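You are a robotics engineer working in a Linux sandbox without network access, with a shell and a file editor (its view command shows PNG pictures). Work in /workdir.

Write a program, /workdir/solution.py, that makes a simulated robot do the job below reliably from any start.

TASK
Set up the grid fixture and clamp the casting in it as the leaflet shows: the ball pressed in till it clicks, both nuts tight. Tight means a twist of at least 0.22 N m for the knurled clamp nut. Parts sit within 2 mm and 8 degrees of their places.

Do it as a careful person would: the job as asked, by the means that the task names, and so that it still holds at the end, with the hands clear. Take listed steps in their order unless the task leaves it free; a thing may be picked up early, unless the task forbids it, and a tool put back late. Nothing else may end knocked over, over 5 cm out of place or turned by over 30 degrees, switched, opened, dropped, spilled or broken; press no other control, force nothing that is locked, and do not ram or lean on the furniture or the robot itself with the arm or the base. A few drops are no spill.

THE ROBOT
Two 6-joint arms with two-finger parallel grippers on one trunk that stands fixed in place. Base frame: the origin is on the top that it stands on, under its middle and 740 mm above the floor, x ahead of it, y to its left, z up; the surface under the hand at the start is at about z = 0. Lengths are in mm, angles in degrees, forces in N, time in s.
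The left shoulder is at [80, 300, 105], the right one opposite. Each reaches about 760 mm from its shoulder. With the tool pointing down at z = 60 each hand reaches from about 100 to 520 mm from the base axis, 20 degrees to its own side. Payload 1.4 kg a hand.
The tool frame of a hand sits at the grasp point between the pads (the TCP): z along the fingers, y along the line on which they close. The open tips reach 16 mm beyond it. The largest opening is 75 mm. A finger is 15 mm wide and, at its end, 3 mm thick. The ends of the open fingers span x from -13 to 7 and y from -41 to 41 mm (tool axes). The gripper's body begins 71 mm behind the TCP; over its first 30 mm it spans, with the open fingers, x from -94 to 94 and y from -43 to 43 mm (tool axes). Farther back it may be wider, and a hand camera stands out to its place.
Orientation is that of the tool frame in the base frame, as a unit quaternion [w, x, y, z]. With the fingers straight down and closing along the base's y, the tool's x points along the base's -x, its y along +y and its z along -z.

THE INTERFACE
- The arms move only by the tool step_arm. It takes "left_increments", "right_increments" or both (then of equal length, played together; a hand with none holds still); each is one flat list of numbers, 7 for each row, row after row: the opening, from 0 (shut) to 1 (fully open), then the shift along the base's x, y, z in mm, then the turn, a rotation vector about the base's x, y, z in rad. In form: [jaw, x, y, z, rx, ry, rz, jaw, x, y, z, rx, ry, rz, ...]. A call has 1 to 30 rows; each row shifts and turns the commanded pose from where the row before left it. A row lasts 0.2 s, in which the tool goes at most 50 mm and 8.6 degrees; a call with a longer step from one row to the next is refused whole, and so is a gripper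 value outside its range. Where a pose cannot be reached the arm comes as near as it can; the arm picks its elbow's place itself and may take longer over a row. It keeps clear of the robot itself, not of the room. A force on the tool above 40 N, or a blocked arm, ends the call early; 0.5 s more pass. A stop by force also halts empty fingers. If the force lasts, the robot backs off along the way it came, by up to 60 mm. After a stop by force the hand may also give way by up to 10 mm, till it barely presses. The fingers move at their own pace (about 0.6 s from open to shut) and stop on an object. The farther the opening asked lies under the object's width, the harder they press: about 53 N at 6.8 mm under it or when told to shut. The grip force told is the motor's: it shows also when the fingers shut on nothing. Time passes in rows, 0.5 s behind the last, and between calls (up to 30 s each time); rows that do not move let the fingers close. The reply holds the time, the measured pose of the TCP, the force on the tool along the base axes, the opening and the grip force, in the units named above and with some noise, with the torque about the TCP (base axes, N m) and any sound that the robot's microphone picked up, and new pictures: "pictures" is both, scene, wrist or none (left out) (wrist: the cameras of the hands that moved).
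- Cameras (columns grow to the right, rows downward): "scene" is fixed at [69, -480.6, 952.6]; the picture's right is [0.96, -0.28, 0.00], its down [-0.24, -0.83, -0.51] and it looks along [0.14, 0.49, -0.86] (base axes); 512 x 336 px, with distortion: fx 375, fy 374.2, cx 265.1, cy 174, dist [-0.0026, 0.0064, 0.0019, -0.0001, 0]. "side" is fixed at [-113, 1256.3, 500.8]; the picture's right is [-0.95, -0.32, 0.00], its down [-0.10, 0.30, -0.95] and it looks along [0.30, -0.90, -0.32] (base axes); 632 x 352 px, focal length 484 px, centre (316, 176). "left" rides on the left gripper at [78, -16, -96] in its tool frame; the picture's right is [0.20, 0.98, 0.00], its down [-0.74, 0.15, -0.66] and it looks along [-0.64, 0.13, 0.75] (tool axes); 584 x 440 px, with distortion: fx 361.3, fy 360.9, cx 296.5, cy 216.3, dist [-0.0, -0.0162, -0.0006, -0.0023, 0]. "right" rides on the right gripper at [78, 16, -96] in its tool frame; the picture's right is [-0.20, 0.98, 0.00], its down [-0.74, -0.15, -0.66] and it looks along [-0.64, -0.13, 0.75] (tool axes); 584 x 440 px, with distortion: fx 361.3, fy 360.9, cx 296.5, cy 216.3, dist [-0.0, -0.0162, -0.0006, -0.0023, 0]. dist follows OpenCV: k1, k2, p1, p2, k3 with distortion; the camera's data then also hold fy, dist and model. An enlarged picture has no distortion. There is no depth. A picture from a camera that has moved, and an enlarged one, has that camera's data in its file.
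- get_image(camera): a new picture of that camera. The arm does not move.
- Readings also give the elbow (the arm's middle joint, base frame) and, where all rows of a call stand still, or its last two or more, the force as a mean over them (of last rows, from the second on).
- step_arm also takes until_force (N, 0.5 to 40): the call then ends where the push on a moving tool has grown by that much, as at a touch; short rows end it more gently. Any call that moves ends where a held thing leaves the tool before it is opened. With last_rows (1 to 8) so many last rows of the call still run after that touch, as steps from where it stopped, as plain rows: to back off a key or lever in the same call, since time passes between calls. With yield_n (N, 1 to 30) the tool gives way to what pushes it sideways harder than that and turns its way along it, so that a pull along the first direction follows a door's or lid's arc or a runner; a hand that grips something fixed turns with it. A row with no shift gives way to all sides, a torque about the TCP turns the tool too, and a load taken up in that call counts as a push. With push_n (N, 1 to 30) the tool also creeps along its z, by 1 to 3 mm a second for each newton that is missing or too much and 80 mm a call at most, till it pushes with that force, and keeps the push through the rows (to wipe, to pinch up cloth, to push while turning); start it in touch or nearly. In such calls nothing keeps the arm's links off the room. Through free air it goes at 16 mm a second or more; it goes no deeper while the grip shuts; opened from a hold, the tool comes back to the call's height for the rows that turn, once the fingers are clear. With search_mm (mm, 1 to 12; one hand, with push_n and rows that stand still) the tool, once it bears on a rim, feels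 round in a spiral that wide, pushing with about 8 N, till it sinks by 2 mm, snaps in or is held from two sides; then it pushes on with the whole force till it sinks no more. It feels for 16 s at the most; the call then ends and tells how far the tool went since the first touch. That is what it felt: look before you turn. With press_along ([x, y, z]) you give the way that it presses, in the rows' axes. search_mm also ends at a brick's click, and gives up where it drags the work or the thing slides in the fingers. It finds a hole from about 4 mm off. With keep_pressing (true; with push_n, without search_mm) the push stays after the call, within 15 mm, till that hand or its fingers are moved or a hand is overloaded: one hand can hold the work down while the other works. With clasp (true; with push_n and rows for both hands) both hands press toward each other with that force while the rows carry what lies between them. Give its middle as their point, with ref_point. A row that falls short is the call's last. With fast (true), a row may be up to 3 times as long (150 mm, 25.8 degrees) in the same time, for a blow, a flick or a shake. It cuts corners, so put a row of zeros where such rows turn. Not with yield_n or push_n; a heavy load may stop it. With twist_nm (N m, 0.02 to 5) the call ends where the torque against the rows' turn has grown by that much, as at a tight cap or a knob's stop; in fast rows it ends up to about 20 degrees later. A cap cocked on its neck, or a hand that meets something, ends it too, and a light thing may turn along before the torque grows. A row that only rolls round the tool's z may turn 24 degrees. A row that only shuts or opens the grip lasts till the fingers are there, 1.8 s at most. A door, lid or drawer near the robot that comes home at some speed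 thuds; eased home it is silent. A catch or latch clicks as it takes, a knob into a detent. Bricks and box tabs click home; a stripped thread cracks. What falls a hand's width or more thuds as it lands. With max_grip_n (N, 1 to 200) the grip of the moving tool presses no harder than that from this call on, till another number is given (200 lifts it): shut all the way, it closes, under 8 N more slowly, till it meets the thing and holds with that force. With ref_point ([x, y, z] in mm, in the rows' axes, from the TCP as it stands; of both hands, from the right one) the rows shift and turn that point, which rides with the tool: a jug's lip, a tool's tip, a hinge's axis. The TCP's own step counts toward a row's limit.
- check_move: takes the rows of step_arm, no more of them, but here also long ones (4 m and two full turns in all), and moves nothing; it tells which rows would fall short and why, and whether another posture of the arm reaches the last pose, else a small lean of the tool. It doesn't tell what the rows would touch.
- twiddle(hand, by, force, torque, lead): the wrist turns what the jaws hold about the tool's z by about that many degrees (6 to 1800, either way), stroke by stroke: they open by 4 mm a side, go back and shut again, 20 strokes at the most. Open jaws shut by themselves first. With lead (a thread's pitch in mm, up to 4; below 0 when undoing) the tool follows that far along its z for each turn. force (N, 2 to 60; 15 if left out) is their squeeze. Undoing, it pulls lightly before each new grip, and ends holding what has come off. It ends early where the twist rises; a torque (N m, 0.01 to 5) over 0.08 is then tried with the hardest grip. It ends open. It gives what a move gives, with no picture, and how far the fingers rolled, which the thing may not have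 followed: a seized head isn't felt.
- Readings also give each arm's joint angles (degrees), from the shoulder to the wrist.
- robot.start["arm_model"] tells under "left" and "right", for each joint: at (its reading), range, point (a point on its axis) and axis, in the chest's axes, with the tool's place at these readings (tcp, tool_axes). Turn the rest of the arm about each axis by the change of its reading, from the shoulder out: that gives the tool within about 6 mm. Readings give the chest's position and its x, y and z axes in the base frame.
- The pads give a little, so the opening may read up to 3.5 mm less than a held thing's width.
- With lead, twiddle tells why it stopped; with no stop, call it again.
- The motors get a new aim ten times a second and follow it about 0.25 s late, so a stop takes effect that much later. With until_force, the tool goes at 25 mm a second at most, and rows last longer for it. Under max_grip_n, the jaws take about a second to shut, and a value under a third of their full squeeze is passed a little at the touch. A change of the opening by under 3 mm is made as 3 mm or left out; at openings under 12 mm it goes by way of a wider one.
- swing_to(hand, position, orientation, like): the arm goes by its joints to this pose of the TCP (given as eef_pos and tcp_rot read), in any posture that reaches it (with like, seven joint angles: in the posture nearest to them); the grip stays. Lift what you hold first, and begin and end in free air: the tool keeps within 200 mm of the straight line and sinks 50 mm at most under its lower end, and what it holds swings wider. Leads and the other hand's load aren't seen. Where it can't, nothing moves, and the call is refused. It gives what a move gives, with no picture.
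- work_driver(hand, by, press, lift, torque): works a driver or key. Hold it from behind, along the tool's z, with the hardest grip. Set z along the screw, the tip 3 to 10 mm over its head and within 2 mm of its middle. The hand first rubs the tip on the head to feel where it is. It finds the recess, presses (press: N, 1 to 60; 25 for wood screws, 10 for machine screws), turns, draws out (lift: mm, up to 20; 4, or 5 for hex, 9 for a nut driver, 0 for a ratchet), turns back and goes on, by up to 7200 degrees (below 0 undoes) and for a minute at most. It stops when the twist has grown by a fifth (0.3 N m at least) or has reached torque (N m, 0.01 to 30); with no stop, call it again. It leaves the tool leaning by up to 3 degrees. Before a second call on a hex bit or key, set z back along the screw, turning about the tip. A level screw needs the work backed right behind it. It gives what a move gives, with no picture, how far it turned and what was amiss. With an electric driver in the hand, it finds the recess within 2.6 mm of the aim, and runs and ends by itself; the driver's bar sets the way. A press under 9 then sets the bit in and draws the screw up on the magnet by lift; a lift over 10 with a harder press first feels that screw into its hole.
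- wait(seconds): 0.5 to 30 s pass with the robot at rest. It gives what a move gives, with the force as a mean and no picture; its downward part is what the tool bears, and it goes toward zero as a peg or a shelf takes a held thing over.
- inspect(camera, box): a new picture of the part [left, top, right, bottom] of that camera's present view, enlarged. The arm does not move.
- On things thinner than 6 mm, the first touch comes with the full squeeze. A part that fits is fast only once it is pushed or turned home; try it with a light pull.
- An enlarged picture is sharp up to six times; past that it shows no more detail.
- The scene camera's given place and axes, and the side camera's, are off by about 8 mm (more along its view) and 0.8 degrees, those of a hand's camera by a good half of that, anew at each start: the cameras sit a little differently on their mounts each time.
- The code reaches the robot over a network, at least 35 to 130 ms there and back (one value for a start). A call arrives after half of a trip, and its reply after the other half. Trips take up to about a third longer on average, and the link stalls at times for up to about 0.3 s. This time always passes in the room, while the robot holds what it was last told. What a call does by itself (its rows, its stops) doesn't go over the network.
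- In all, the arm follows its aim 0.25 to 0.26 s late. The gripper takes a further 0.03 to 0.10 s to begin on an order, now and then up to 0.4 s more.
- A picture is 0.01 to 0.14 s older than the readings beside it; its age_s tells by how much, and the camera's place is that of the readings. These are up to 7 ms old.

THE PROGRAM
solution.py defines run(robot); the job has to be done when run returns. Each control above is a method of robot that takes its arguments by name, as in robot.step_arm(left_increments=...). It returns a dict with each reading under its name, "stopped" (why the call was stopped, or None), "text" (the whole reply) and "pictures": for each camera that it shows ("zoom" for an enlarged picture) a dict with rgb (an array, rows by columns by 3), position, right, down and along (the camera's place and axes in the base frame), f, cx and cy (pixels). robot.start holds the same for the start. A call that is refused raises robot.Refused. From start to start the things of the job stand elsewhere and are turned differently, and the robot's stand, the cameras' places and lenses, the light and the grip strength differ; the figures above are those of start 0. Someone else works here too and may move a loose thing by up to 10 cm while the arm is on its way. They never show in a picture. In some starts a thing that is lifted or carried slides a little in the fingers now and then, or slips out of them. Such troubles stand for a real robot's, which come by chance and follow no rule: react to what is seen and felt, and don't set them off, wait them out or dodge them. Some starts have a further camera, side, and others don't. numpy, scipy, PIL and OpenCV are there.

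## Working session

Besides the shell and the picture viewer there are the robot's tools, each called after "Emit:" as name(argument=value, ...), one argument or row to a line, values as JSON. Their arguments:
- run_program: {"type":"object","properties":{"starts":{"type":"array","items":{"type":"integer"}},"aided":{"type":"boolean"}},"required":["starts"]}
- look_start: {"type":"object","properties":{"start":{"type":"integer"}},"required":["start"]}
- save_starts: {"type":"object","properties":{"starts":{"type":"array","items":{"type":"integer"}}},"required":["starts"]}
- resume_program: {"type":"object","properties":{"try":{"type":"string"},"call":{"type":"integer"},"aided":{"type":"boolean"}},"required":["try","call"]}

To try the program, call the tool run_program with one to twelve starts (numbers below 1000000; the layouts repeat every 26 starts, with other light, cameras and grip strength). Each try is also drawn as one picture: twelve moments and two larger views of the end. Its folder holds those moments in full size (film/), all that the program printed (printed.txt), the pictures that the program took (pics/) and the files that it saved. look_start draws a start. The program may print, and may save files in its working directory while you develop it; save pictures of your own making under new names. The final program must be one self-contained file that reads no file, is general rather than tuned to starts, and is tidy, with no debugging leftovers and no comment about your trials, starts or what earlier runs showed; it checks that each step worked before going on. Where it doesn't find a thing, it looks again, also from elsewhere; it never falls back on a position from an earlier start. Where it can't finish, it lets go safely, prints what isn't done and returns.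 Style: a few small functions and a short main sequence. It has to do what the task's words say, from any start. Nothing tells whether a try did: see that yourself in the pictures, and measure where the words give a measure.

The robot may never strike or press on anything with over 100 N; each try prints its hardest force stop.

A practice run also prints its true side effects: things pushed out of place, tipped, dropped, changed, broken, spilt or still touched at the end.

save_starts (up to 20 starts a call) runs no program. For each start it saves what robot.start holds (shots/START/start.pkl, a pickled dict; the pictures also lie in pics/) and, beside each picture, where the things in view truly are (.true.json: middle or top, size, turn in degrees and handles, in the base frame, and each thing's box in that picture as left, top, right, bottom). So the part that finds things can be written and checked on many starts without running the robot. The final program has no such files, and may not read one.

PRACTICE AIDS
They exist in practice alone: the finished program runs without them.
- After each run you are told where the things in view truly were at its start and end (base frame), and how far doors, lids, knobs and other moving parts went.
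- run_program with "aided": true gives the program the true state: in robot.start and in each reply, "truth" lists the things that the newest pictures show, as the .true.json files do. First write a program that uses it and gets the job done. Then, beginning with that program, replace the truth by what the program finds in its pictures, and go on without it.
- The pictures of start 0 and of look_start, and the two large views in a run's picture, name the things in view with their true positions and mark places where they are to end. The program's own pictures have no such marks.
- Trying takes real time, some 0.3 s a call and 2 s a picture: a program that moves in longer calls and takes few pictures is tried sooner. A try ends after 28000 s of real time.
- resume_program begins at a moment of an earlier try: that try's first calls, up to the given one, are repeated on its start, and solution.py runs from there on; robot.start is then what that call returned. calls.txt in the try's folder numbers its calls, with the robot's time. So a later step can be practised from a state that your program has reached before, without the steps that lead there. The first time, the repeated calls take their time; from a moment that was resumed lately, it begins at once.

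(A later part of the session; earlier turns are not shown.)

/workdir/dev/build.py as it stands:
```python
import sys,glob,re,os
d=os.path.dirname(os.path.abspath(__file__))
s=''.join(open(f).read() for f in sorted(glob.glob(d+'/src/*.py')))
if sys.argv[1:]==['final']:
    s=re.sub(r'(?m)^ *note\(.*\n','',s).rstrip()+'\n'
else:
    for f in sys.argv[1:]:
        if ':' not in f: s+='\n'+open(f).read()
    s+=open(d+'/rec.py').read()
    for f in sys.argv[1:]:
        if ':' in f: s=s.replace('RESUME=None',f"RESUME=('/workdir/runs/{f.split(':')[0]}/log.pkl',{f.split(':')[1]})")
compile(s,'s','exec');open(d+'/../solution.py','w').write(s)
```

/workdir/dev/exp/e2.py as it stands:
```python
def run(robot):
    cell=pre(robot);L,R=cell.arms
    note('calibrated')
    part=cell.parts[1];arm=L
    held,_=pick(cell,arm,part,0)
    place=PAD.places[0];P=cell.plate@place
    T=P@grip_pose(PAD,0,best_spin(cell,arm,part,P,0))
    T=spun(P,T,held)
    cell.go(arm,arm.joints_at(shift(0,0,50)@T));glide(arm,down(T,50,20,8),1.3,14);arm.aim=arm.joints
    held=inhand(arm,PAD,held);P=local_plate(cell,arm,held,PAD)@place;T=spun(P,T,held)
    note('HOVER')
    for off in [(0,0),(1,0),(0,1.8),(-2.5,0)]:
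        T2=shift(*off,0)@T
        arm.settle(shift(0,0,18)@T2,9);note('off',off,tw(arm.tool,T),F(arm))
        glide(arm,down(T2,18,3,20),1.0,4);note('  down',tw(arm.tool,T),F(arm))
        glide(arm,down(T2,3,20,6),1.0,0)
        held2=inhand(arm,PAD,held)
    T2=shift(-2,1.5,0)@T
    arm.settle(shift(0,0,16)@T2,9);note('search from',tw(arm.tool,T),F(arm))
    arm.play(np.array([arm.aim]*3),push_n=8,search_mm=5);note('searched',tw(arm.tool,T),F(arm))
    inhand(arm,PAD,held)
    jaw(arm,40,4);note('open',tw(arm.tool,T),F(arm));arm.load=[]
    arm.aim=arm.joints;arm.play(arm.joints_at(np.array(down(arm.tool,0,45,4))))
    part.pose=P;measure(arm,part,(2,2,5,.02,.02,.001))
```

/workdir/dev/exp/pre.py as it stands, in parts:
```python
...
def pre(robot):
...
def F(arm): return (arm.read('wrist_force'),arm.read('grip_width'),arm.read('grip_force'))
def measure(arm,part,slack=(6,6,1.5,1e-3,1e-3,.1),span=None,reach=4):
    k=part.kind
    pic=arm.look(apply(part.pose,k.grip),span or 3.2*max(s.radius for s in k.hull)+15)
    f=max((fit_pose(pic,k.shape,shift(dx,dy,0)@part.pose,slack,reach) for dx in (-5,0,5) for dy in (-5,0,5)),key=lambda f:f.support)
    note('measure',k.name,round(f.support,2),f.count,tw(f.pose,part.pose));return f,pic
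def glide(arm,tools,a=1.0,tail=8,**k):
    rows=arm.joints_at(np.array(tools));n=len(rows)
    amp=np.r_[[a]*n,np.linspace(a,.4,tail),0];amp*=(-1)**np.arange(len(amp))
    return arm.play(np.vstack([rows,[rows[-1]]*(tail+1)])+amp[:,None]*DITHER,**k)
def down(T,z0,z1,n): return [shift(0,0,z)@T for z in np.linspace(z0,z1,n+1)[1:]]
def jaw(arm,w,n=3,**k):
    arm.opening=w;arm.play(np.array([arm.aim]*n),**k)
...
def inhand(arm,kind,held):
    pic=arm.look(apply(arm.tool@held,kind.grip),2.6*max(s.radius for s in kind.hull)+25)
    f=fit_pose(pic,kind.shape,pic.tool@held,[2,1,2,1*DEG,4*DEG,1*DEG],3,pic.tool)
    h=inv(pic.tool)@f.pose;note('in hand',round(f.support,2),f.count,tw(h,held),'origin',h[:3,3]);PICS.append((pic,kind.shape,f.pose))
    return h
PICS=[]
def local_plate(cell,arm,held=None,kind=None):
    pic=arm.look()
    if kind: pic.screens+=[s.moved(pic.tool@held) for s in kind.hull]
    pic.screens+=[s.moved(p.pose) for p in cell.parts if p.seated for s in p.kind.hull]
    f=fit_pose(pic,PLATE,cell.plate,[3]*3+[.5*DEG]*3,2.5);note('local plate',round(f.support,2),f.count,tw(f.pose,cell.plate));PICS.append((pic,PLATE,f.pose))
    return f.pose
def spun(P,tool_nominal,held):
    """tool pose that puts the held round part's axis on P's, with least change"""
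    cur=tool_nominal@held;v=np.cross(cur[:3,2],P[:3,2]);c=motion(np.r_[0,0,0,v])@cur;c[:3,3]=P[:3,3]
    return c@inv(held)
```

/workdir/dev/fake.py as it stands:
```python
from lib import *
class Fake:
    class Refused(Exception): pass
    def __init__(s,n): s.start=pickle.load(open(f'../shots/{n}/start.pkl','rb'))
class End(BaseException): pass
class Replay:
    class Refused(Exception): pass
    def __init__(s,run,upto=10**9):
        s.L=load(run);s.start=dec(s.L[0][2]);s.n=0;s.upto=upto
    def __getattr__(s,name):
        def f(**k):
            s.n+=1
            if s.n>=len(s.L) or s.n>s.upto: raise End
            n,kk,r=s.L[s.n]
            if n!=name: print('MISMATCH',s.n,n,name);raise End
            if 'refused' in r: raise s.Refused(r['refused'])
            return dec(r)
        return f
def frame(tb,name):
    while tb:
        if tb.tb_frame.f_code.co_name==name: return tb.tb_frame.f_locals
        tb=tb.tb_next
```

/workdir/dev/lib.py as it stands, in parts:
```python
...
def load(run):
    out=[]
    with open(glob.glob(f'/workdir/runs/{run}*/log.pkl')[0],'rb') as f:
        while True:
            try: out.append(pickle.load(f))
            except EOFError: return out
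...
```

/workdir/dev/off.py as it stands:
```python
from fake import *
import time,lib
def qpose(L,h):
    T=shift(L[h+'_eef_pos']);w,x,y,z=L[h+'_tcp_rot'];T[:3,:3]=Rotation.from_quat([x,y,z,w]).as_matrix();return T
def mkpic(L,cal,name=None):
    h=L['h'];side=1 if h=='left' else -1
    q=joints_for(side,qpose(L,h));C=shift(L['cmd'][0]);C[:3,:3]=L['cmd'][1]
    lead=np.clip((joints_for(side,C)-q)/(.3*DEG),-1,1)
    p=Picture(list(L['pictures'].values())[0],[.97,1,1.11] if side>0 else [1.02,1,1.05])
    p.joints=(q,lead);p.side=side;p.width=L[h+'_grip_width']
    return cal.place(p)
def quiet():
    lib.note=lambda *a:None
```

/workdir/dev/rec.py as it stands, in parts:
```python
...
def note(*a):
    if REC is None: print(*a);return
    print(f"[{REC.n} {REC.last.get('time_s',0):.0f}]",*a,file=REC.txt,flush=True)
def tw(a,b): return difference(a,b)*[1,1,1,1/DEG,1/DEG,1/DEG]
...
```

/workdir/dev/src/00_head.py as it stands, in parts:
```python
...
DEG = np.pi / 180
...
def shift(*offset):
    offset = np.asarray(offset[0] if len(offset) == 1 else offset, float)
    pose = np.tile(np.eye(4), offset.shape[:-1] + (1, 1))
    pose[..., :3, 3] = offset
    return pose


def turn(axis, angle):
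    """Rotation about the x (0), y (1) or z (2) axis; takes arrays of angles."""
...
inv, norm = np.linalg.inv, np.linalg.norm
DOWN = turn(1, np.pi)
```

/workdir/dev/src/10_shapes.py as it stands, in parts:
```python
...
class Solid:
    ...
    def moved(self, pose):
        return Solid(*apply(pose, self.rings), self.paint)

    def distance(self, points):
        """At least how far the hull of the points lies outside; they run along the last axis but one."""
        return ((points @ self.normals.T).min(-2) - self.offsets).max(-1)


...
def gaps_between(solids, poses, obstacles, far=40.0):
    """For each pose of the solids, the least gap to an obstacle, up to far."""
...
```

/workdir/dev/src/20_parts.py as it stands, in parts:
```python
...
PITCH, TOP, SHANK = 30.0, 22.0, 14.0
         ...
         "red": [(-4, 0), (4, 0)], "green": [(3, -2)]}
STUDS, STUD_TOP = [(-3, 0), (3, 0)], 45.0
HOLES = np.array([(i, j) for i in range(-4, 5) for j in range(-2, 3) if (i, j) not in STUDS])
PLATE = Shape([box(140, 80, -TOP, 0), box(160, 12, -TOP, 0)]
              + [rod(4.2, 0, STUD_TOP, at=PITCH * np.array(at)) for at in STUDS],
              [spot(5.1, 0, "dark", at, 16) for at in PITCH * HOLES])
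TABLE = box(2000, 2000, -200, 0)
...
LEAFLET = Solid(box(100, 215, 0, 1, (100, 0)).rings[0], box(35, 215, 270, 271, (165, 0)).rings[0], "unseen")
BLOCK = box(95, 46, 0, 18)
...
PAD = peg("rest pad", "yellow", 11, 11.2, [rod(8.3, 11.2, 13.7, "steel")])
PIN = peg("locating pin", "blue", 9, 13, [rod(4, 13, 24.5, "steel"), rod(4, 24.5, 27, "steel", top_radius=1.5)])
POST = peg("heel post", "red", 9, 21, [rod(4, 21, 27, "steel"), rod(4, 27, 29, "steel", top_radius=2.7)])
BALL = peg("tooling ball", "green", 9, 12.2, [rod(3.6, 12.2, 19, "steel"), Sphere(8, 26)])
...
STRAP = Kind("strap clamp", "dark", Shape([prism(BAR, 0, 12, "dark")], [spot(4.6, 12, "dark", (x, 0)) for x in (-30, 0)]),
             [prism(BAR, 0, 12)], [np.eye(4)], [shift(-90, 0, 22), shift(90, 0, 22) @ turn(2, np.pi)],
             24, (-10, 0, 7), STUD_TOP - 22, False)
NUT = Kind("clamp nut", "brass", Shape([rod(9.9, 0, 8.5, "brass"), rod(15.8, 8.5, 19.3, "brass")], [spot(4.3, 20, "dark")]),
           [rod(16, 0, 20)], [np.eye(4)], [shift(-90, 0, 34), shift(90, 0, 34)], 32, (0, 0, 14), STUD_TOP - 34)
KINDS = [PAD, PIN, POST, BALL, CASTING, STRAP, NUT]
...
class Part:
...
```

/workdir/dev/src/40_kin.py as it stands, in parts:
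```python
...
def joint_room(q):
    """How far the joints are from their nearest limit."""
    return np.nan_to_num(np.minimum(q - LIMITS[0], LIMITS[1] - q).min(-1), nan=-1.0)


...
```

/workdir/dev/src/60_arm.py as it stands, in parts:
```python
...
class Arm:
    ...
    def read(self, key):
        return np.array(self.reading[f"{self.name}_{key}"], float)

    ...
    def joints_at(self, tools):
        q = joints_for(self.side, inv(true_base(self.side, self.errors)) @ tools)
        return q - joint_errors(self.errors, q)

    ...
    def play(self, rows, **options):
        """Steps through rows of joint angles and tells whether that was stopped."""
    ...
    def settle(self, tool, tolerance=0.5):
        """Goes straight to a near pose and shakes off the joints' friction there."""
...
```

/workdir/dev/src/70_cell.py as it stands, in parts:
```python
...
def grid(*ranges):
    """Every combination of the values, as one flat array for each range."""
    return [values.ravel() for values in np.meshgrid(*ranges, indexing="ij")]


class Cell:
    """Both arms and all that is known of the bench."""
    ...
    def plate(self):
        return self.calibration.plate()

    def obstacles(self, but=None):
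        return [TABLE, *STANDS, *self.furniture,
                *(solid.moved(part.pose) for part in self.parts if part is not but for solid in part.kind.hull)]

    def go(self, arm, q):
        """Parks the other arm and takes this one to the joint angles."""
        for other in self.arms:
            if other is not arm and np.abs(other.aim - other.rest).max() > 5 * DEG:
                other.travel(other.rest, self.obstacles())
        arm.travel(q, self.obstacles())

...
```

```bash
cd /workdir/dev; sed -i 's/(3, 0)\], 45.0/(3, 0)], 42.0/' src/20_parts.py
cat > src/80_plan.py <<'E'
# ---------------------------------------------------------------- choosing grips

TILTS, SPINS = DEG * np.arange(-175, 185, 5), DEG * np.arange(0, 360, 10)
HOVER = 42.0


def grip_pose(kind, tilt, spin):
    """The tool in the part's frame. A tilt turns it about the line on which the fingers close."""
    bend = np.sin(2 * np.abs(tilt))[..., None]
    return (shift(kind.grip + 2 * bend * Z) @ turn(2, spin) @ turn(1, tilt) @ DOWN
            @ shift((-11 - 1.5 * np.abs(bend)) * Z))


def grip_costs(cell, part, pose, hover=HOVER):
    """How awkward each arm, tilt and spin is with the part at this pose; inf where it can't be."""
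    tilts, spins = grid(TILTS, SPINS)
    tools = pose @ grip_pose(part.kind, tilts, spins)
    upright = (tools[:, 2, 2] < -0.5) & (np.abs(tools[:, 2, 1]) < 0.36)
    if part.kind is STRAP:
        upright &= np.abs(np.sin(spins)) < 0.01
    floor = cell.floor_under(pose[:3, 3])
    others = [solid for solid in cell.obstacles(part) if solid is not floor]
    costs = np.full((2, len(tools)), np.inf)
    for arm, row in zip(cell.arms, costs):
        q, above = (arm.joints_at(shift(0, 0, z) @ tools[upright]) for z in (0, hover))
        room = np.minimum(joint_room(q), joint_room(above)) / DEG
        index, q, room = (values[room > 2] for values in (np.flatnonzero(upright), q, room))
        opening = part.kind.width + 14
        gaps = np.minimum(arm.gaps(q, others, opening, []), 3 * arm.gaps(q, [floor], opening, []) + 9)
        row[index] = np.where(gaps > 2, 60 / np.clip(gaps, 2, 14) + 40 / np.minimum(room, 12)
                              + 12 * (1 + tools[index, 2, 2]) + 40 * np.abs(tools[index, 2, 1])
                              + 0.5 * np.abs(q[:, 5]), np.inf)
    return costs.reshape(2, len(TILTS), len(SPINS))


def loosened(kind, costs):
    """A round part can be put down with any spin, however it was gripped."""
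    return costs.min(-1, keepdims=True) + np.zeros(costs.shape[-1]) if kind.round else costs


def stopovers(cell, part):
    """Free poses on the bench or the plate where the part can be put down for a new grip."""
    kind, poses = part.kind, []
    spots = [(x, y, -TOP) for x in range(-240, 241, 60) for y in (-150, -215)]
    for x, y, z in spots + [(x, y, 0) for x in (-105, -45, 15) for y in (-45, 45)]:
        for lying, rest in enumerate(kind.rests[:2]):
            turns = [0] if kind.round and not lying else np.arange(8) * np.pi / 4
            poses += [cell.plate @ shift(x, y, z) @ turn(2, angle) @ rest for angle in turns if lying or z < 0]
    poses = np.array(poses)
    return poses[gaps_between(kind.hull, shift(0, 0, 8) @ poses, cell.obstacles(part)) > 7]


@dataclass
class Leg:
    """One carry: which arm grips how, and where it puts the part."""
    cost: float
    arm: Arm
    grip: np.ndarray
    target: np.ndarray
    release: np.ndarray  # the tool in the target's frame
    final: bool


def plan_leg(cell, part, place, stops=0):
    """The first carry of the best way to the place with up to so many stopovers."""
    kind = part.kind
    targets = [cell.plate @ place, *(stopovers(cell, part) if stops else [])]
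    costs = np.array([grip_costs(cell, part, pose, HOVER if index else kind.entry + 12)
                      for index, pose in enumerate(targets)])
    onward = np.r_[0, np.full(len(targets) - 1, np.inf)]
    for _ in range(stops):
        held = loosened(kind, (costs + onward[:, None, None, None]).min(0))
        onward[1:] = (costs[1:] + held).min((1, 2, 3)) + 10
    putting = costs + onward[:, None, None, None]
    total = grip_costs(cell, part, part.pose) + loosened(kind, putting.min(0))
    side, tilt, spin = np.unravel_index(total.argmin(), total.shape)
    choices = np.where(kind.round | (SPINS == SPINS[spin]), putting[:, side, tilt], np.inf)
    target, last_spin = np.unravel_index(choices.argmin(), choices.shape)
    note("leg", kind.name, round(total.min(), 1), cell.arms[side].name, "tilt", round(TILTS[tilt] / DEG), "spins", round(SPINS[spin] / DEG), round(SPINS[last_spin] / DEG), "to", target, targets[target][:3, 3], targets[target][2, 2].round())
    return Leg(total.min(), cell.arms[side], grip_pose(kind, TILTS[tilt], SPINS[spin]), targets[target],
               grip_pose(kind, TILTS[tilt], SPINS[last_spin]), target == 0)


E
python3 - <<'E'
s=open('/workdir/dev/src/70_cell.py').read()
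s=s.replace('''    def go(self, arm, q):''','''    def floor_under(self, point):
        """The bench, the plate or the block: whichever lies highest under the point."""
        below = [solid for solid in (TABLE, *self.furniture)
                 if solid.points[:, 2].max() < TOP + 1 and solid.distance(np.array([[*point[:2], 0]])) <= 1e-6]
        return max(below, key=lambda solid: solid.points[:, 2].max())

    def go(self, arm, q):''')
open('/workdir/dev/src/70_cell.py','w').write(s)
E
cat > t15.py <<'E'
from off import *
import json
def truth(s):
    T={}
    for f in glob.glob(f'../shots/{s}/pics/*.true.json'):
        for t in json.load(open(f))['things']: T[(t['name'],tuple(t['centre']))]=t
    return list(T.values())
def kind_of(t): return next((k for k in KINDS if k.name.split()[-1]==t['name'].split()[-1]),None)
def true_pose(t):
    k=kind_of(t);T=shift(*t['centre'][:2],0)@turn(2,t['yaw']*DEG)
    if t['tilt']==90: return T@shift(-10 if k is BALL else 0,0,0)@k.rests[1]
    if t['tilt']==180: return T@k.rests[2]
    return T@(shift(3.5,0,0) if k is STRAP else k.rests[0])
def mkcell(s,off=(0,0)):
    cell=Cell(Fake(s));T=truth(s)
    b=[t for t in T if 'block' in t['name']][0];lf=[t for t in T if 'leaf' in t['name']]
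    yaw=-45 if b['yaw']==-45 else -90
    P=shift(*b['centre'][:2],0)@turn(2,yaw*DEG)@shift(270+off[0],20+off[1],0)
    cell.calibration.values[-3:]=*P[:2,3],yaw*DEG
    cell.furniture=[x.moved(cell.plate) for x in PLATE.solids]+[BLOCK.moved(shift(*b['centre'][:2],0)@turn(2,b['yaw']*DEG))]
    if lf: cell.furniture.append(LEAFLET.moved(shift(*lf[0]['centre'][:2],0)@turn(2,(lf[0]['yaw']+90)*DEG)@shift(-100,0,0)))
    cell.parts=[Part(kind_of(t),true_pose(t)) for t in T if kind_of(t)]
    return cell
if __name__=='__main__':
  quiet()
  for s in map(int,sys.argv[1:]):
    cell=mkcell(s);out=[];t=time.time()
    for k in KINDS:
        for place in k.places:
            free=[p for p in cell.parts if p.kind is k and not p.seated]
            legs=[(plan_leg(cell,p,place),p) for p in free];leg,p=min(legs,key=lambda x:x[0].cost);txt=''
            for n in range(4):
                if leg.cost>60: leg=plan_leg(cell,p,place,2)
                txt+=f"{leg.arm.name[0]}{leg.cost:.0f}"+('' if leg.final else '>'+'TP'[int(leg.target[2,3]>25)]+'lu'[int(leg.target[2,2]>.5)])
                if leg.final or leg.cost==np.inf: break
                p.pose=leg.target;leg=plan_leg(cell,p,place)
            out.append(k.name.split()[-1][:3]+':'+txt);p.pose=cell.plate@place;p.seated=True
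    print(s,round(time.time()-t),' '.join(out),flush=True)
E
(python3 t15.py 0 1 2 3 4 5 6 7 8 9 & python3 t15.py 10 11 12 13 14 15 16 17 18 19; wait) | sort -n
```

```text
0 13 pad:l21 pad:l17 pad:l22 pin:l16 pin:l17 pos:l27 pos:l27 bal:l50>Plr23 cas:r21 cla:l19 cla:r44>Tur17 nut:l18 nut:r17
1 17 pad:l21 pad:l17 pad:l58>Tlr31 pin:l17 pin:l17 pos:l26 pos:l28 bal:linf cas:r17 cla:l17 cla:r17 nut:r18 nut:r17
2 13 pad:r21 pad:l18 pad:l24 pin:r18 pin:l24 pos:l27 pos:r28 bal:r51>Plr23 cas:r19 cla:r18 cla:r17 nut:r17 nut:r18
3 19 pad:l21 pad:l17 pad:l22 pin:l17 pin:r17 pos:l26 pos:r27 bal:l61>Plr23 cas:r17 cla:r42>Tul16 cla:r16 nut:r18 nut:r17
4 3 pad:r22 pad:r17 pad:r24 pin:r16 pin:r18 pos:r26 pos:r27 bal:r27 cas:r17 cla:r18 cla:r16 nut:r17 nut:r18
5 13 pad:l21 pad:l17 pad:l91>Plr55 pin:l17 pin:l24 pos:l26 pos:l28 bal:l40 cas:r17 cla:l16 cla:r16 nut:l17 nut:r17
6 12 pad:r21 pad:r17 pad:r22 pin:r16 pin:r21 pos:l26 pos:r28 bal:linf cas:r18 cla:l18 cla:r17 nut:r17 nut:r17
7 20 pad:l22 pad:linf pad:linf pin:r18 pin:l39 pos:l26 pos:l28 bal:r30 cas:r17 cla:r18 cla:r21 nut:l17 nut:r18
8 12 pad:l21 pad:r17 pad:r23 pin:r19 pin:r23 pos:l26 pos:r30 bal:l56>Plr26 cas:r19 cla:r16 cla:linf nut:r17 nut:r20
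9 14 pad:l22 pad:l17 pad:l22 pin:l16 pin:l17 pos:l27 pos:l27 bal:l58>Tll25 cas:r21 cla:l18 cla:r43>Tur17 nut:l17 nut:r18
10 6 pad:l21 pad:l17 pad:l22 pin:l17 pin:r17 pos:l27 pos:r34 bal:l25 cas:r17 cla:r42>Tul16 cla:l19 nut:r18 nut:r17
11 9 pad:r21 pad:l17 pad:linf pin:r17 pin:l19 pos:l26 pos:l29 bal:l39 cas:r18 cla:r18 cla:r16 nut:r18 nut:r17
12 10 pad:r21 pad:r17 pad:l24 pin:r17 pin:r19 pos:l26 pos:r27 bal:linf cas:r17 cla:r18 cla:r16 nut:r17 nut:r17
13 2 pad:l22 pad:l17 pad:l22 pin:l16 pin:l21 pos:l27 pos:l36 bal:l33 cas:l17 cla:l17 cla:l26 nut:l19 nut:r18
14 8 pad:l21 pad:r17 pad:r24 pin:r16 pin:r16 pos:l26 pos:r27 bal:l54>Plr24 cas:r17 cla:r16 cla:r19 nut:r19 nut:r23
15 23 pad:l22 pad:r17 pad:l36 pin:l16 pin:l17 pos:l27 pos:l27 bal:l51>Plr23 cas:r17 cla:l16 cla:l19 nut:r19 nut:r17
16 11 pad:r22 pad:r17 pad:r22 pin:r17 pin:r18 pos:l26 pos:r28 bal:r30 cas:r19 cla:r17 cla:r51>Tur18 nut:r17 nut:r18
17 14 pad:r22 pad:r17 pad:r25 pin:r16 pin:r23 pos:r26 pos:r28 bal:r50>Plr23 cas:r18 cla:r19 cla:r18 nut:r17 nut:r17
18 11 pad:r21 pad:r17 pad:r24 pin:l19 pin:l24 pos:l27 pos:l32 bal:r49>Plr23 cas:r17 cla:r18 cla:r18 nut:r17 nut:r17
19 13 pad:r22 pad:r17 pad:r22 pin:r16 pin:r16 pos:l27 pos:linf bal:r37 cas:r18 cla:r18 cla:r17 nut:r17 nut:r17
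```

```bash
cd /workdir/dev; cat > exp/e3.py <<'E'
def take(cell,leg,part,**k):
    arm,kind=leg.arm,part.kind;arm.opening=min(75,kind.width+20)
    cell.go(arm,arm.joints_at(shift(0,0,HOVER)@part.pose@leg.grip));arm.settle(shift(0,0,HOVER)@part.pose@leg.grip,9)
    f,_=measure(arm,part,(6,6,1,1e-3,1e-3,1e-3 if kind.round and part.pose[2,2]>.5 else .1));part.pose=f.pose;T=part.pose@leg.grip
    glide(arm,down(T,HOVER,0,8),1.1,8);note('at grip',tw(arm.tool,T),F(arm))
    jaw(arm,0,4,**k);note('shut',tw(arm.tool,T),F(arm))
    held=inv(arm.tool)@part.pose
    arm.play(arm.joints_at(np.array(down(T,0,HOVER,4))));note('lifted',tw(arm.tool,T),F(arm))
    cell.parts.remove(part);arm.load=[s.moved(held) for s in kind.hull]
    return held
def put(cell,leg,part,held,deep=-3):
    arm,kind=leg.arm,part.kind;P=leg.target;T=P@leg.release;e=kind.entry if leg.final else 0
    cell.go(arm,arm.joints_at(shift(0,0,e+25)@T));glide(arm,down(T,e+25,e+7,4),1.3,12);arm.aim=arm.joints
    for attempt in range(3):
        held=inhand(arm,kind,held);P=local_plate(cell,arm,held,kind)@inv(cell.plate)@leg.target
        T=spun(P,T,held) if kind.round and P[2,2]>.5 else P@inv(held)
        arm.settle(shift(0,0,e+4)@T,9);note('hover',tw(arm.tool,T),F(arm))
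        n=20;ph=np.arange(n)*2.4;r=1.2*np.sqrt(np.clip(np.arange(n)-3,0,9)/9)
        glide(arm,[shift(a*np.cos(b),a*np.sin(b),z)@T for a,b,z in zip(r,ph,np.linspace(e+4,max(e-13,deep),n))],1.0,2);d=tw(arm.tool,T);note('  down',d,F(arm))
        if d[2]<e-3 or not leg.final or kind is NUT: break
        glide(arm,down(T,e-13,e+6,5),1.0,4);arm.aim=arm.joints
    if leg.final and kind is not NUT:
        glide(arm,down(T,max(e-13,deep),deep,8),.9,2);note('  home',tw(arm.tool,T),F(arm))
    part.pose=P
    return held,T
def release(cell,leg,part):
    arm,kind=leg.arm,part.kind
    jaw(arm,kind.width+12,3);note('open',F(arm));arm.load=[]
    arm.aim=arm.aim;T=arm.tool;glide(arm,down(T,0,HOVER,6),1.0,3)
    cell.parts.append(part);part.seated=leg.final
    P=local_plate(cell,arm)@inv(cell.plate)@leg.target;part.pose=P
    f,pic=measure(arm,part,(1,1,5,.02,.02,.001 if kind.round else .03) if leg.final else (6,6,1,1e-3,1e-3,.1),reach=3);PICS.append((pic,kind.shape,f.pose))
    part.pose=f.pose
def choose(cell,k,place):
    leg,p=min([(plan_leg(cell,p,place),p) for p in cell.parts if p.kind is k and not p.seated],key=lambda x:x[0].cost)
    if leg.cost>60: leg=plan_leg(cell,p,place,2)
    return leg,p
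def fit(cell,k,place):
    while True:
        leg,p=choose(cell,k,place);held=take(cell,leg,p);held,T=put(cell,leg,p,held,-3 if leg.final else -1)
        if k is NUT: return leg,p,held,T
        release(cell,leg,p)
        if leg.final: return leg,p,held,T
def run(robot):
    cell=pre(robot);L,R=cell.arms
    note('calibrated')
    for k in (PAD,PIN,POST,BALL):
        for place in k.places: leg,p,held,T=fit(cell,k,place)
    note('BALL IN')
E
python3 build.py exp/pre.py exp/e3.py 011_start0:44
```

```text
(no output)
```

Emit:
resume_program(
  try="011_start0",
  call=44,
)

```text
start 0: the program ran to its end; ended at 526 s after 168 calls; force stops 0; side effects: none; picture: runs/012_start0/film.png
truly, at the start (base frame, mm): yellow rest pad middle [415.0, 449.0, 14.0], turned -64.0 degrees; yellow rest pad middle [190.0, 254.0, 14.0], turned -18.0 degrees; yellow rest pad middle [154.0, 162.0, 14.0], turned 31.0 degrees; blue locating pin middle [473.0, 181.0, 21.0], turned 113.0 degrees; blue locating pin middle [255.0, 358.0, 21.0], turned 153.0 degrees; red heel post middle [428.0, 298.0, 22.0], turned -160.0 degrees; red heel post middle [166.0, 434.0, 22.0], turned -19.0 degrees; bearing cover casting middle [490.0, -173.0, 13.0], turned 104.0 degrees; black strap clamp middle [194.0, -298.0, 6.0], turned -164.0 degrees; black strap clamp middle [189.0, -10.0, 6.0], turned 139.0 degrees; green tooling ball middle [514.0, 18.0, 9.0], turned 165.0 degrees; knurled clamp nut middle [359.0, -123.0, 10.0], turned 37.0 degrees; knurled clamp nut middle [482.0, -339.0, 10.0], turned -157.0 degrees; locator block middle [330.0, 360.0, 9.0], turned -90.0 degrees; fixture leaflet middle [662.0, 151.0, 133.0], turned -89.0 degrees
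truly, at the end (base frame, mm): yellow rest pad middle [320.0, 65.0, 22.0], turned -83.0 degrees; yellow rest pad middle [350.0, 5.0, 22.0], turned -118.0 degrees; yellow rest pad middle [350.0, 125.0, 22.0], turned -9.0 degrees; blue locating pin middle [380.0, 35.0, 29.0], turned 132.0 degrees; blue locating pin middle [380.0, 95.0, 29.0], turned 152.0 degrees; red heel post middle [350.0, 185.0, 30.0], turned 110.0 degrees; red heel post middle [350.0, -55.0, 30.0], turned -179.0 degrees; bearing cover casting middle [490.0, -173.0, 13.0], turned 104.0 degrees; black strap clamp middle [194.0, -298.0, 6.0], turned -164.0 degrees; black strap clamp middle [189.0, -10.0, 6.0], turned 139.0 degrees; green tooling ball middle [290.0, -25.0, 33.0], turned -116.0 degrees; knurled clamp nut middle [359.0, -123.0, 10.0], turned 37.0 degrees; knurled clamp nut middle [482.0, -339.0, 10.0], turned -157.0 degrees; locator block middle [330.0, 360.0, 9.0], turned -90.0 degrees; fixture leaflet middle [662.0, 151.0, 133.0], turned -89.0 degrees
calls 212 real 529 cpu 20
```

```bash
cd /workdir; grep -v '] plate\|leg ' runs/012_start0/notes.txt | sed 's/array//g' | cut -c1-170 | grep -v 'lifted\|open\|shut'; grep 'leg tool' runs/012_start0/notes.txt
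```

```text
[44 0] calibrated
[48 0] measure rest pad 0.75 224 [-1.23  0.26  0.77 -0.    0.    0.  ]
[49 121] at grip [-0.3   0.02  0.21  0.01 -0.08 -0.28] (([-0.1,  0.3,  0.3]), (42.), (0.1))
[54 0] in hand 0.69 205 [-0.15 -0.27  0.04  0.14  0.29 -0.01] origin [-0.34 -0.08 18.25]
[55 0] local plate 1.0 660 [-0.38  0.39 -0.28  0.23  0.06 -0.02]
[56 136] hover [-0.63 -0.76 18.   -0.13  0.28 -0.18] (([ 0.7, -0.9, -0.6]), (20.4), (53.))
[57 141]   down [ 0.18 -0.45  2.04 -0.03 -0.09  0.25] (([ 0.5, -1.3, -0.1]), (20.4), (53.2))
[58 144]   home [ 0.47  0.18  0.21 -0.13 -0.36  0.31] (([ 0.7, -1.5,  2.3]), (20.4), (52.8))
[61 0] local plate 1.0 366 [-0.72 -0.3  -0.11  0.07  0.02 -0.13]
[62 0] measure rest pad 0.53 181 [ 0.01  0.11  0.44 -0.17  0.64  0.  ]
[65 0] measure rest pad 0.75 256 [ 1.75  0.54  1.11  0.   -0.01  0.  ]
[66 163] at grip [ 0.44  0.11  1.39 -0.11 -0.32 -0.15] (([-1.6, -0.3,  0.1]), (42.3), (0.2))
[71 0] in hand 0.68 226 [-0.46 -0.65 -0.04  0.02 -0.12  0.04] origin [ 1.07 -0.02 19.45]
[72 0] local plate 1.0 949 [ 0.49 -0.05  0.09 -0.13 -0.25 -0.02]
[73 179] hover [-0.79  0.78 17.17  0.21  0.29 -0.04] (([-0.6, -0.7, -0.1]), (20.4), (52.9))
[74 184]   down [ 0.6  -0.81 13.55 -0.79 -0.65 -0.01] (([ 0.3, -0.8,  6.1]), (20.4), (52.8))
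[76 0] in hand 0.67 223 [-0.08  0.    0.12  0.02  0.01  0.04] origin [ 0.99 -0.02 19.57]
[77 0] local plate 1.0 951 [-0.19 -0.63  0.04 -0.05 -0.23 -0.16]
[78 192] hover [ 0.28 -0.29 17.59  0.02  0.06 -0.16] (([-0.5,  0.1,  0. ]), (20.4), (52.8))
[79 198]   down [ 0.03 -0.04  2.03 -0.1  -0.16  0.13] (([ 1.6, -0.8,  0.1]), (20.4), (53.2))
[80 200]   home [ 0.28  0.44 -0.12 -0.32  0.04  0.11] (([-1.4,  1.1,  0.8]), (20.4), (53.))
[83 0] local plate 1.0 1021 [ 0.56 -0.22  0.04 -0.19 -0.09 -0.02]
[84 0] measure rest pad 0.51 181 [-0.03 -0.12  0.34  0.12 -0.45 -0.  ]
[87 0] measure rest pad 0.77 258 [ 1.42  1.08  0.35 -0.   -0.    0.  ]
[88 217] at grip [-0.71 -0.36  0.08  0.18  0.29 -0.18] (([ 0.9, -0.4, -1.4]), (42.3), (0.1))
[93 0] in hand 0.68 226 [ 0.35 -0.17 -0.58 -0.08  0.02 -0.06] origin [ 0.13 -0.01 17.53]
[94 0] local plate 1.0 511 [-1.02 -0.95 -0.25  0.04  0.03 -0.11]
[95 233] hover [ 0.01  0.16 18.02 -0.03  0.09  0.06] (([-0.6,  0.1, -0.5]), (20.4), (52.4))
[96 238]   down [-0.33 -0.17  2.08 -0.2  -0.24 -0.07] (([ 1.1, -1.4,  0.3]), (20.4), (53.3))
[97 241]   home [-0.54 -0.63  0.62 -0.12 -0.31 -0.06] (([ 0.7, -1.4,  1. ]), (20.4), (53.2))
[100 0] local plate 1.0 480 [-1.01 -0.37 -0.06  0.04  0.12 -0.01]
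[101 0] measure rest pad 0.55 206 [ 0.07 -0.3   0.14 -0.56  0.39  0.  ]
[104 0] measure locating pin 0.73 302 [ 2.39  0.75  0.11  0.01 -0.    0.  ]
[105 259] at grip [-0.29  0.4  -0.63 -0.16  0.01  0.06] (([-0.6, -0.5, -1.4]), (38.4), (0.))
[110 0] in hand 0.72 257 [ 0.45  0.31 -1.03  0.12 -0.32 -0.02] origin [ 0.68 -0.03 16.34]
[111 0] local plate 1.0 562 [-0.29 -0.39 -0.24 -0.08 -0.16 -0.18]
[112 275] hover [-0.51  0.09 19.79 -0.09  0.28 -0.05] (([-3.7,  1.3, -1.8]), (16.5), (53.1))
[113 280]   down [ 0.84 -2.09 13.61 -0.95 -1.12 -0.18] (([ 1.3, -0.7,  6.4]), (16.5), (52.6))
[115 0] in hand 0.7 254 [ 0.17 -0.06 -0.29  0.11 -0.12 -0.02] origin [ 0.85 -0.09 16.05]
[116 0] local plate 1.0 575 [ 0.04 -0.21 -0.18 -0.01 -0.08 -0.01]
[117 288] hover [-0.78  0.14 17.47  0.07  0.1  -0.03] (([-0.8,  0.6,  0.1]), (16.5), (53.4))
[118 293]   down [ 2.04 -0.65 14.09 -0.91 -0.97 -0.19] (([0.4, 0.1, 4.4]), (16.5), (52.9))
[120 0] in hand 0.71 250 [-0.08 -0.    0.13  0.15  0.08 -0.03] origin [ 0.77 -0.09 16.18]
[121 0] local plate 1.0 569 [ 0.09 -0.22 -0.41 -0.04 -0.01 -0.06]
[122 301] hover [ 0.24 -0.97 17.81 -0.15  0.1  -0.15] (([-0.1, -1.1, -0.8]), (16.5), (53.4))
[123 306]   down [ 0.36  1.28  1.85 -0.26 -0.03 -0.12] (([-1.7,  0.5, -0.5]), (16.5), (52.9))
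[124 309]   home [ 0.7   1.3   0.99 -0.26 -0.26 -0.08] (([ 1.1, -1. ,  1.1]), (16.5), (52.9))
[127 0] local plate 1.0 585 [ 0.22  0.41 -0.12 -0.03 -0.04  0.01]
[128 0] measure locating pin 0.41 170 [-0.37 -0.16  0.51 -0.12  0.53 -0.  ]
[131 0] measure locating pin 0.73 313 [ 1.5  -1.03 -0.67  0.   -0.01 -0.  ]
[132 324] at grip [ 0.92 -1.05  1.64 -0.11 -0.52 -0.23] (([ 2.2, -0.1, -0.7]), (38.4), (0.1))
[137 0] in hand 0.63 222 [ 0.24  0.01 -1.13  0.13 -0.18 -0.02] origin [ 2.44 -0.03 18.01]
[138 0] local plate 1.0 557 [ 0.06 -0.64 -0.22 -0.07 -0.31 -0.15]
[139 340] hover [-0.31  0.06 17.57  0.17  0.17 -0.07] (([-0.6,  0.2, -0.8]), (16.5), (53.3))
[140 345]   down [ 0.61  0.75  4.15 -0.16 -0.18 -0.1 ] (([ 2.1, -2.7,  1.2]), (16.5), (53.))
[141 348]   home [-0.05 -0.1   0.4  -0.14 -0.19 -0.34] (([-0.6,  0.6,  0.4]), (16.5), (53.3))
[144 0] local plate 1.0 562 [ 0.01 -0.24 -0.29 -0.09 -0.12 -0.13]
[145 0] measure locating pin 0.47 203 [-0.88 -0.13  0.82 -0.11  1.02 -0.  ]
[148 0] measure heel post 0.6 245 [ 1.37 -0.75 -1.31  0.01 -0.01  0.  ]
[149 364] at grip [ 1.32  0.46  2.22 -0.02 -0.37  0.18] (([-1. ,  0.2,  1.4]), (38.4), (0.1))
[154 0] in hand 0.7 234 [-0.15  0.74  0.57  0.21  1.08  0.  ] origin [ 1.21  0.18 20.88]
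[155 0] local plate 0.83 195 [-1.23 -0.28 -0.42  0.22  0.13 -0.16]
[156 380] hover [ 0.31 -0.26 17.36  0.01  0.09 -0.28] (([ 0.3, -0.2, -0.2]), (16.8), (53.3))
[157 386]   down [ 0.89 -0.73  1.49 -0.3  -0.39  0.06] (([ 0.3, -0.8, -0.3]), (16.8), (52.8))
[158 388]   home [ 0.86 -1.22 -1.69 -0.13 -0.2   0.25] (([ 1.9,  0.2, -0.9]), (16.8), (53.2))
[161 0] local plate 1.0 258 [-0.09 -0.4  -0.11  0.15 -0.03 -0.02]
[162 0] measure heel post 0.47 198 [ 0.04  0.44 -0.12  0.62  0.08  0.  ]
[165 0] measure heel post 0.69 282 [ 1.65  4.32 -0.35  0.01  0.01  0.  ]
[166 408] at grip [-0.07 -0.09  0.54  0.05 -0.01 -0.11] (([-0.5,  1.3, -1.2]), (37.8), (0.))
[171 0] in hand 0.74 222 [-0.65  0.7   0.01  0.5   1.02 -0.07] origin [ 0.68  0.19 18.42]
[172 0] local plate 1.0 471 [-1.35 -1.29 -0.2  -0.07  0.01 -0.14]
[173 427] hover [ 0.16 -0.64 14.09  0.13  0.3  -0.06] (([-0.6, -0.1, -1.3]), (16.8), (53.3))
[174 432]   down [ 1.51 -0.32  2.7  -0.7  -0.42 -0.23] (([ 1.9, -2.6, -0.1]), (16.8), (52.9))
[175 435]   home [ 0.7  -0.69  2.23 -0.58 -0.31 -0.24] (([ 1.4, -2.5,  1. ]), (16.8), (53.4))
[178 0] local plate 1.0 309 [-1.07 -0.75 -0.49 -0.03  0.14  0.02]
[179 0] measure heel post 0.43 189 [-0.16  0.3  -0.06  0.76  0.33  0.  ]
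[182 0] measure tooling ball 0.53 228 [ 0.04 -2.11  0.05 -0.   -0.01 -0.18]
[183 459] at grip [-0.05 -0.68  0.75  0.   -0.37  0.06] (([-0.4,  0.6,  0.7]), (37.8), (0.1))
[188 0] in hand 0.56 156 [ 0.07 -0.34 -0.26 -0.07 -0.22 -0.16] origin [-6.16  0.01 15.46]
[189 0] local plate 1.0 386 [ 0.83 -0.91  1.49 -0.1  -0.34 -0.22]
[190 475] hover [ 0.15 -0.07  4.12  0.11 -0.11  0.02] (([ 1.6, -0.3, -0.9]), (16.5), (52.9))
[191 480]   down [ 0.43  0.69 -0.32 -0.23  0.12  0.09] (([ 0.2, -1.3,  0. ]), (16.5), (52.8))
[194 0] local plate 0.94 526 [ 2.67  1.11  1.37 -0.13 -0.26  0.13]
[195 0] measure tooling ball 0.57 255 [ 0.27  4.96 -0.91 -0.   -0.   -0.25]
[198 0] measure tooling ball 0.32 127 [-1.74 -1.73  2.22 -0.    0.   -0.07]
[199 496] at grip [-0.37 -0.79  0.9  -0.18  0.   -0.31] (([ 1.6, -0.2,  0.1]), (37.5), (0.1))
[204 0] in hand 0.31 81 [ 0.53  0.19  0.59 -0.24  1.48 -0.21] origin [-3.38  0.12 17.51]
[205 0] local plate 1.0 304 [-1.63  0.79  0.84  0.31  0.05 -0.09]
[206 514] hover [ 0.52 -0.21 15.57  0.23  0.08 -0.12] (([ 0.4,  3.5, -0.1]), (16.5), (53.3))
[207 519]   down [ 1.35  0.44  2.49 -0.58 -0.26 -0.15] (([ 0.4,  0. , -1.5]), (16.5), (52.5))
[208 522]   home [-0.16 -0.26  1.6  -0.47 -0.23 -0.17] (([-1. ,  4.5,  0.1]), (16.5), (52.7))
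[211 0] local plate 1.0 406 [-1.19  1.31  0.9   0.29  0.04 -0.02]
[212 0] measure tooling ball 0.31 100 [ 0.01  0.06  1.23  0.03 -0.08  0.  ]
[212 0] BALL IN
[179 0] leg tooling ball inf left tilt -175 spins 0 0 to 0 [301.64 -20.71  22.  ] 1.0
[179 0] leg tooling ball 59.3 left tilt 65 spins 180 180 to 145 [313.97 174.47  31.  ] 0.0
[195 0] leg tooling ball 28.7 left tilt 40 spins 180 300 to 0 [301.64 -20.71  22.  ] 1.0
```

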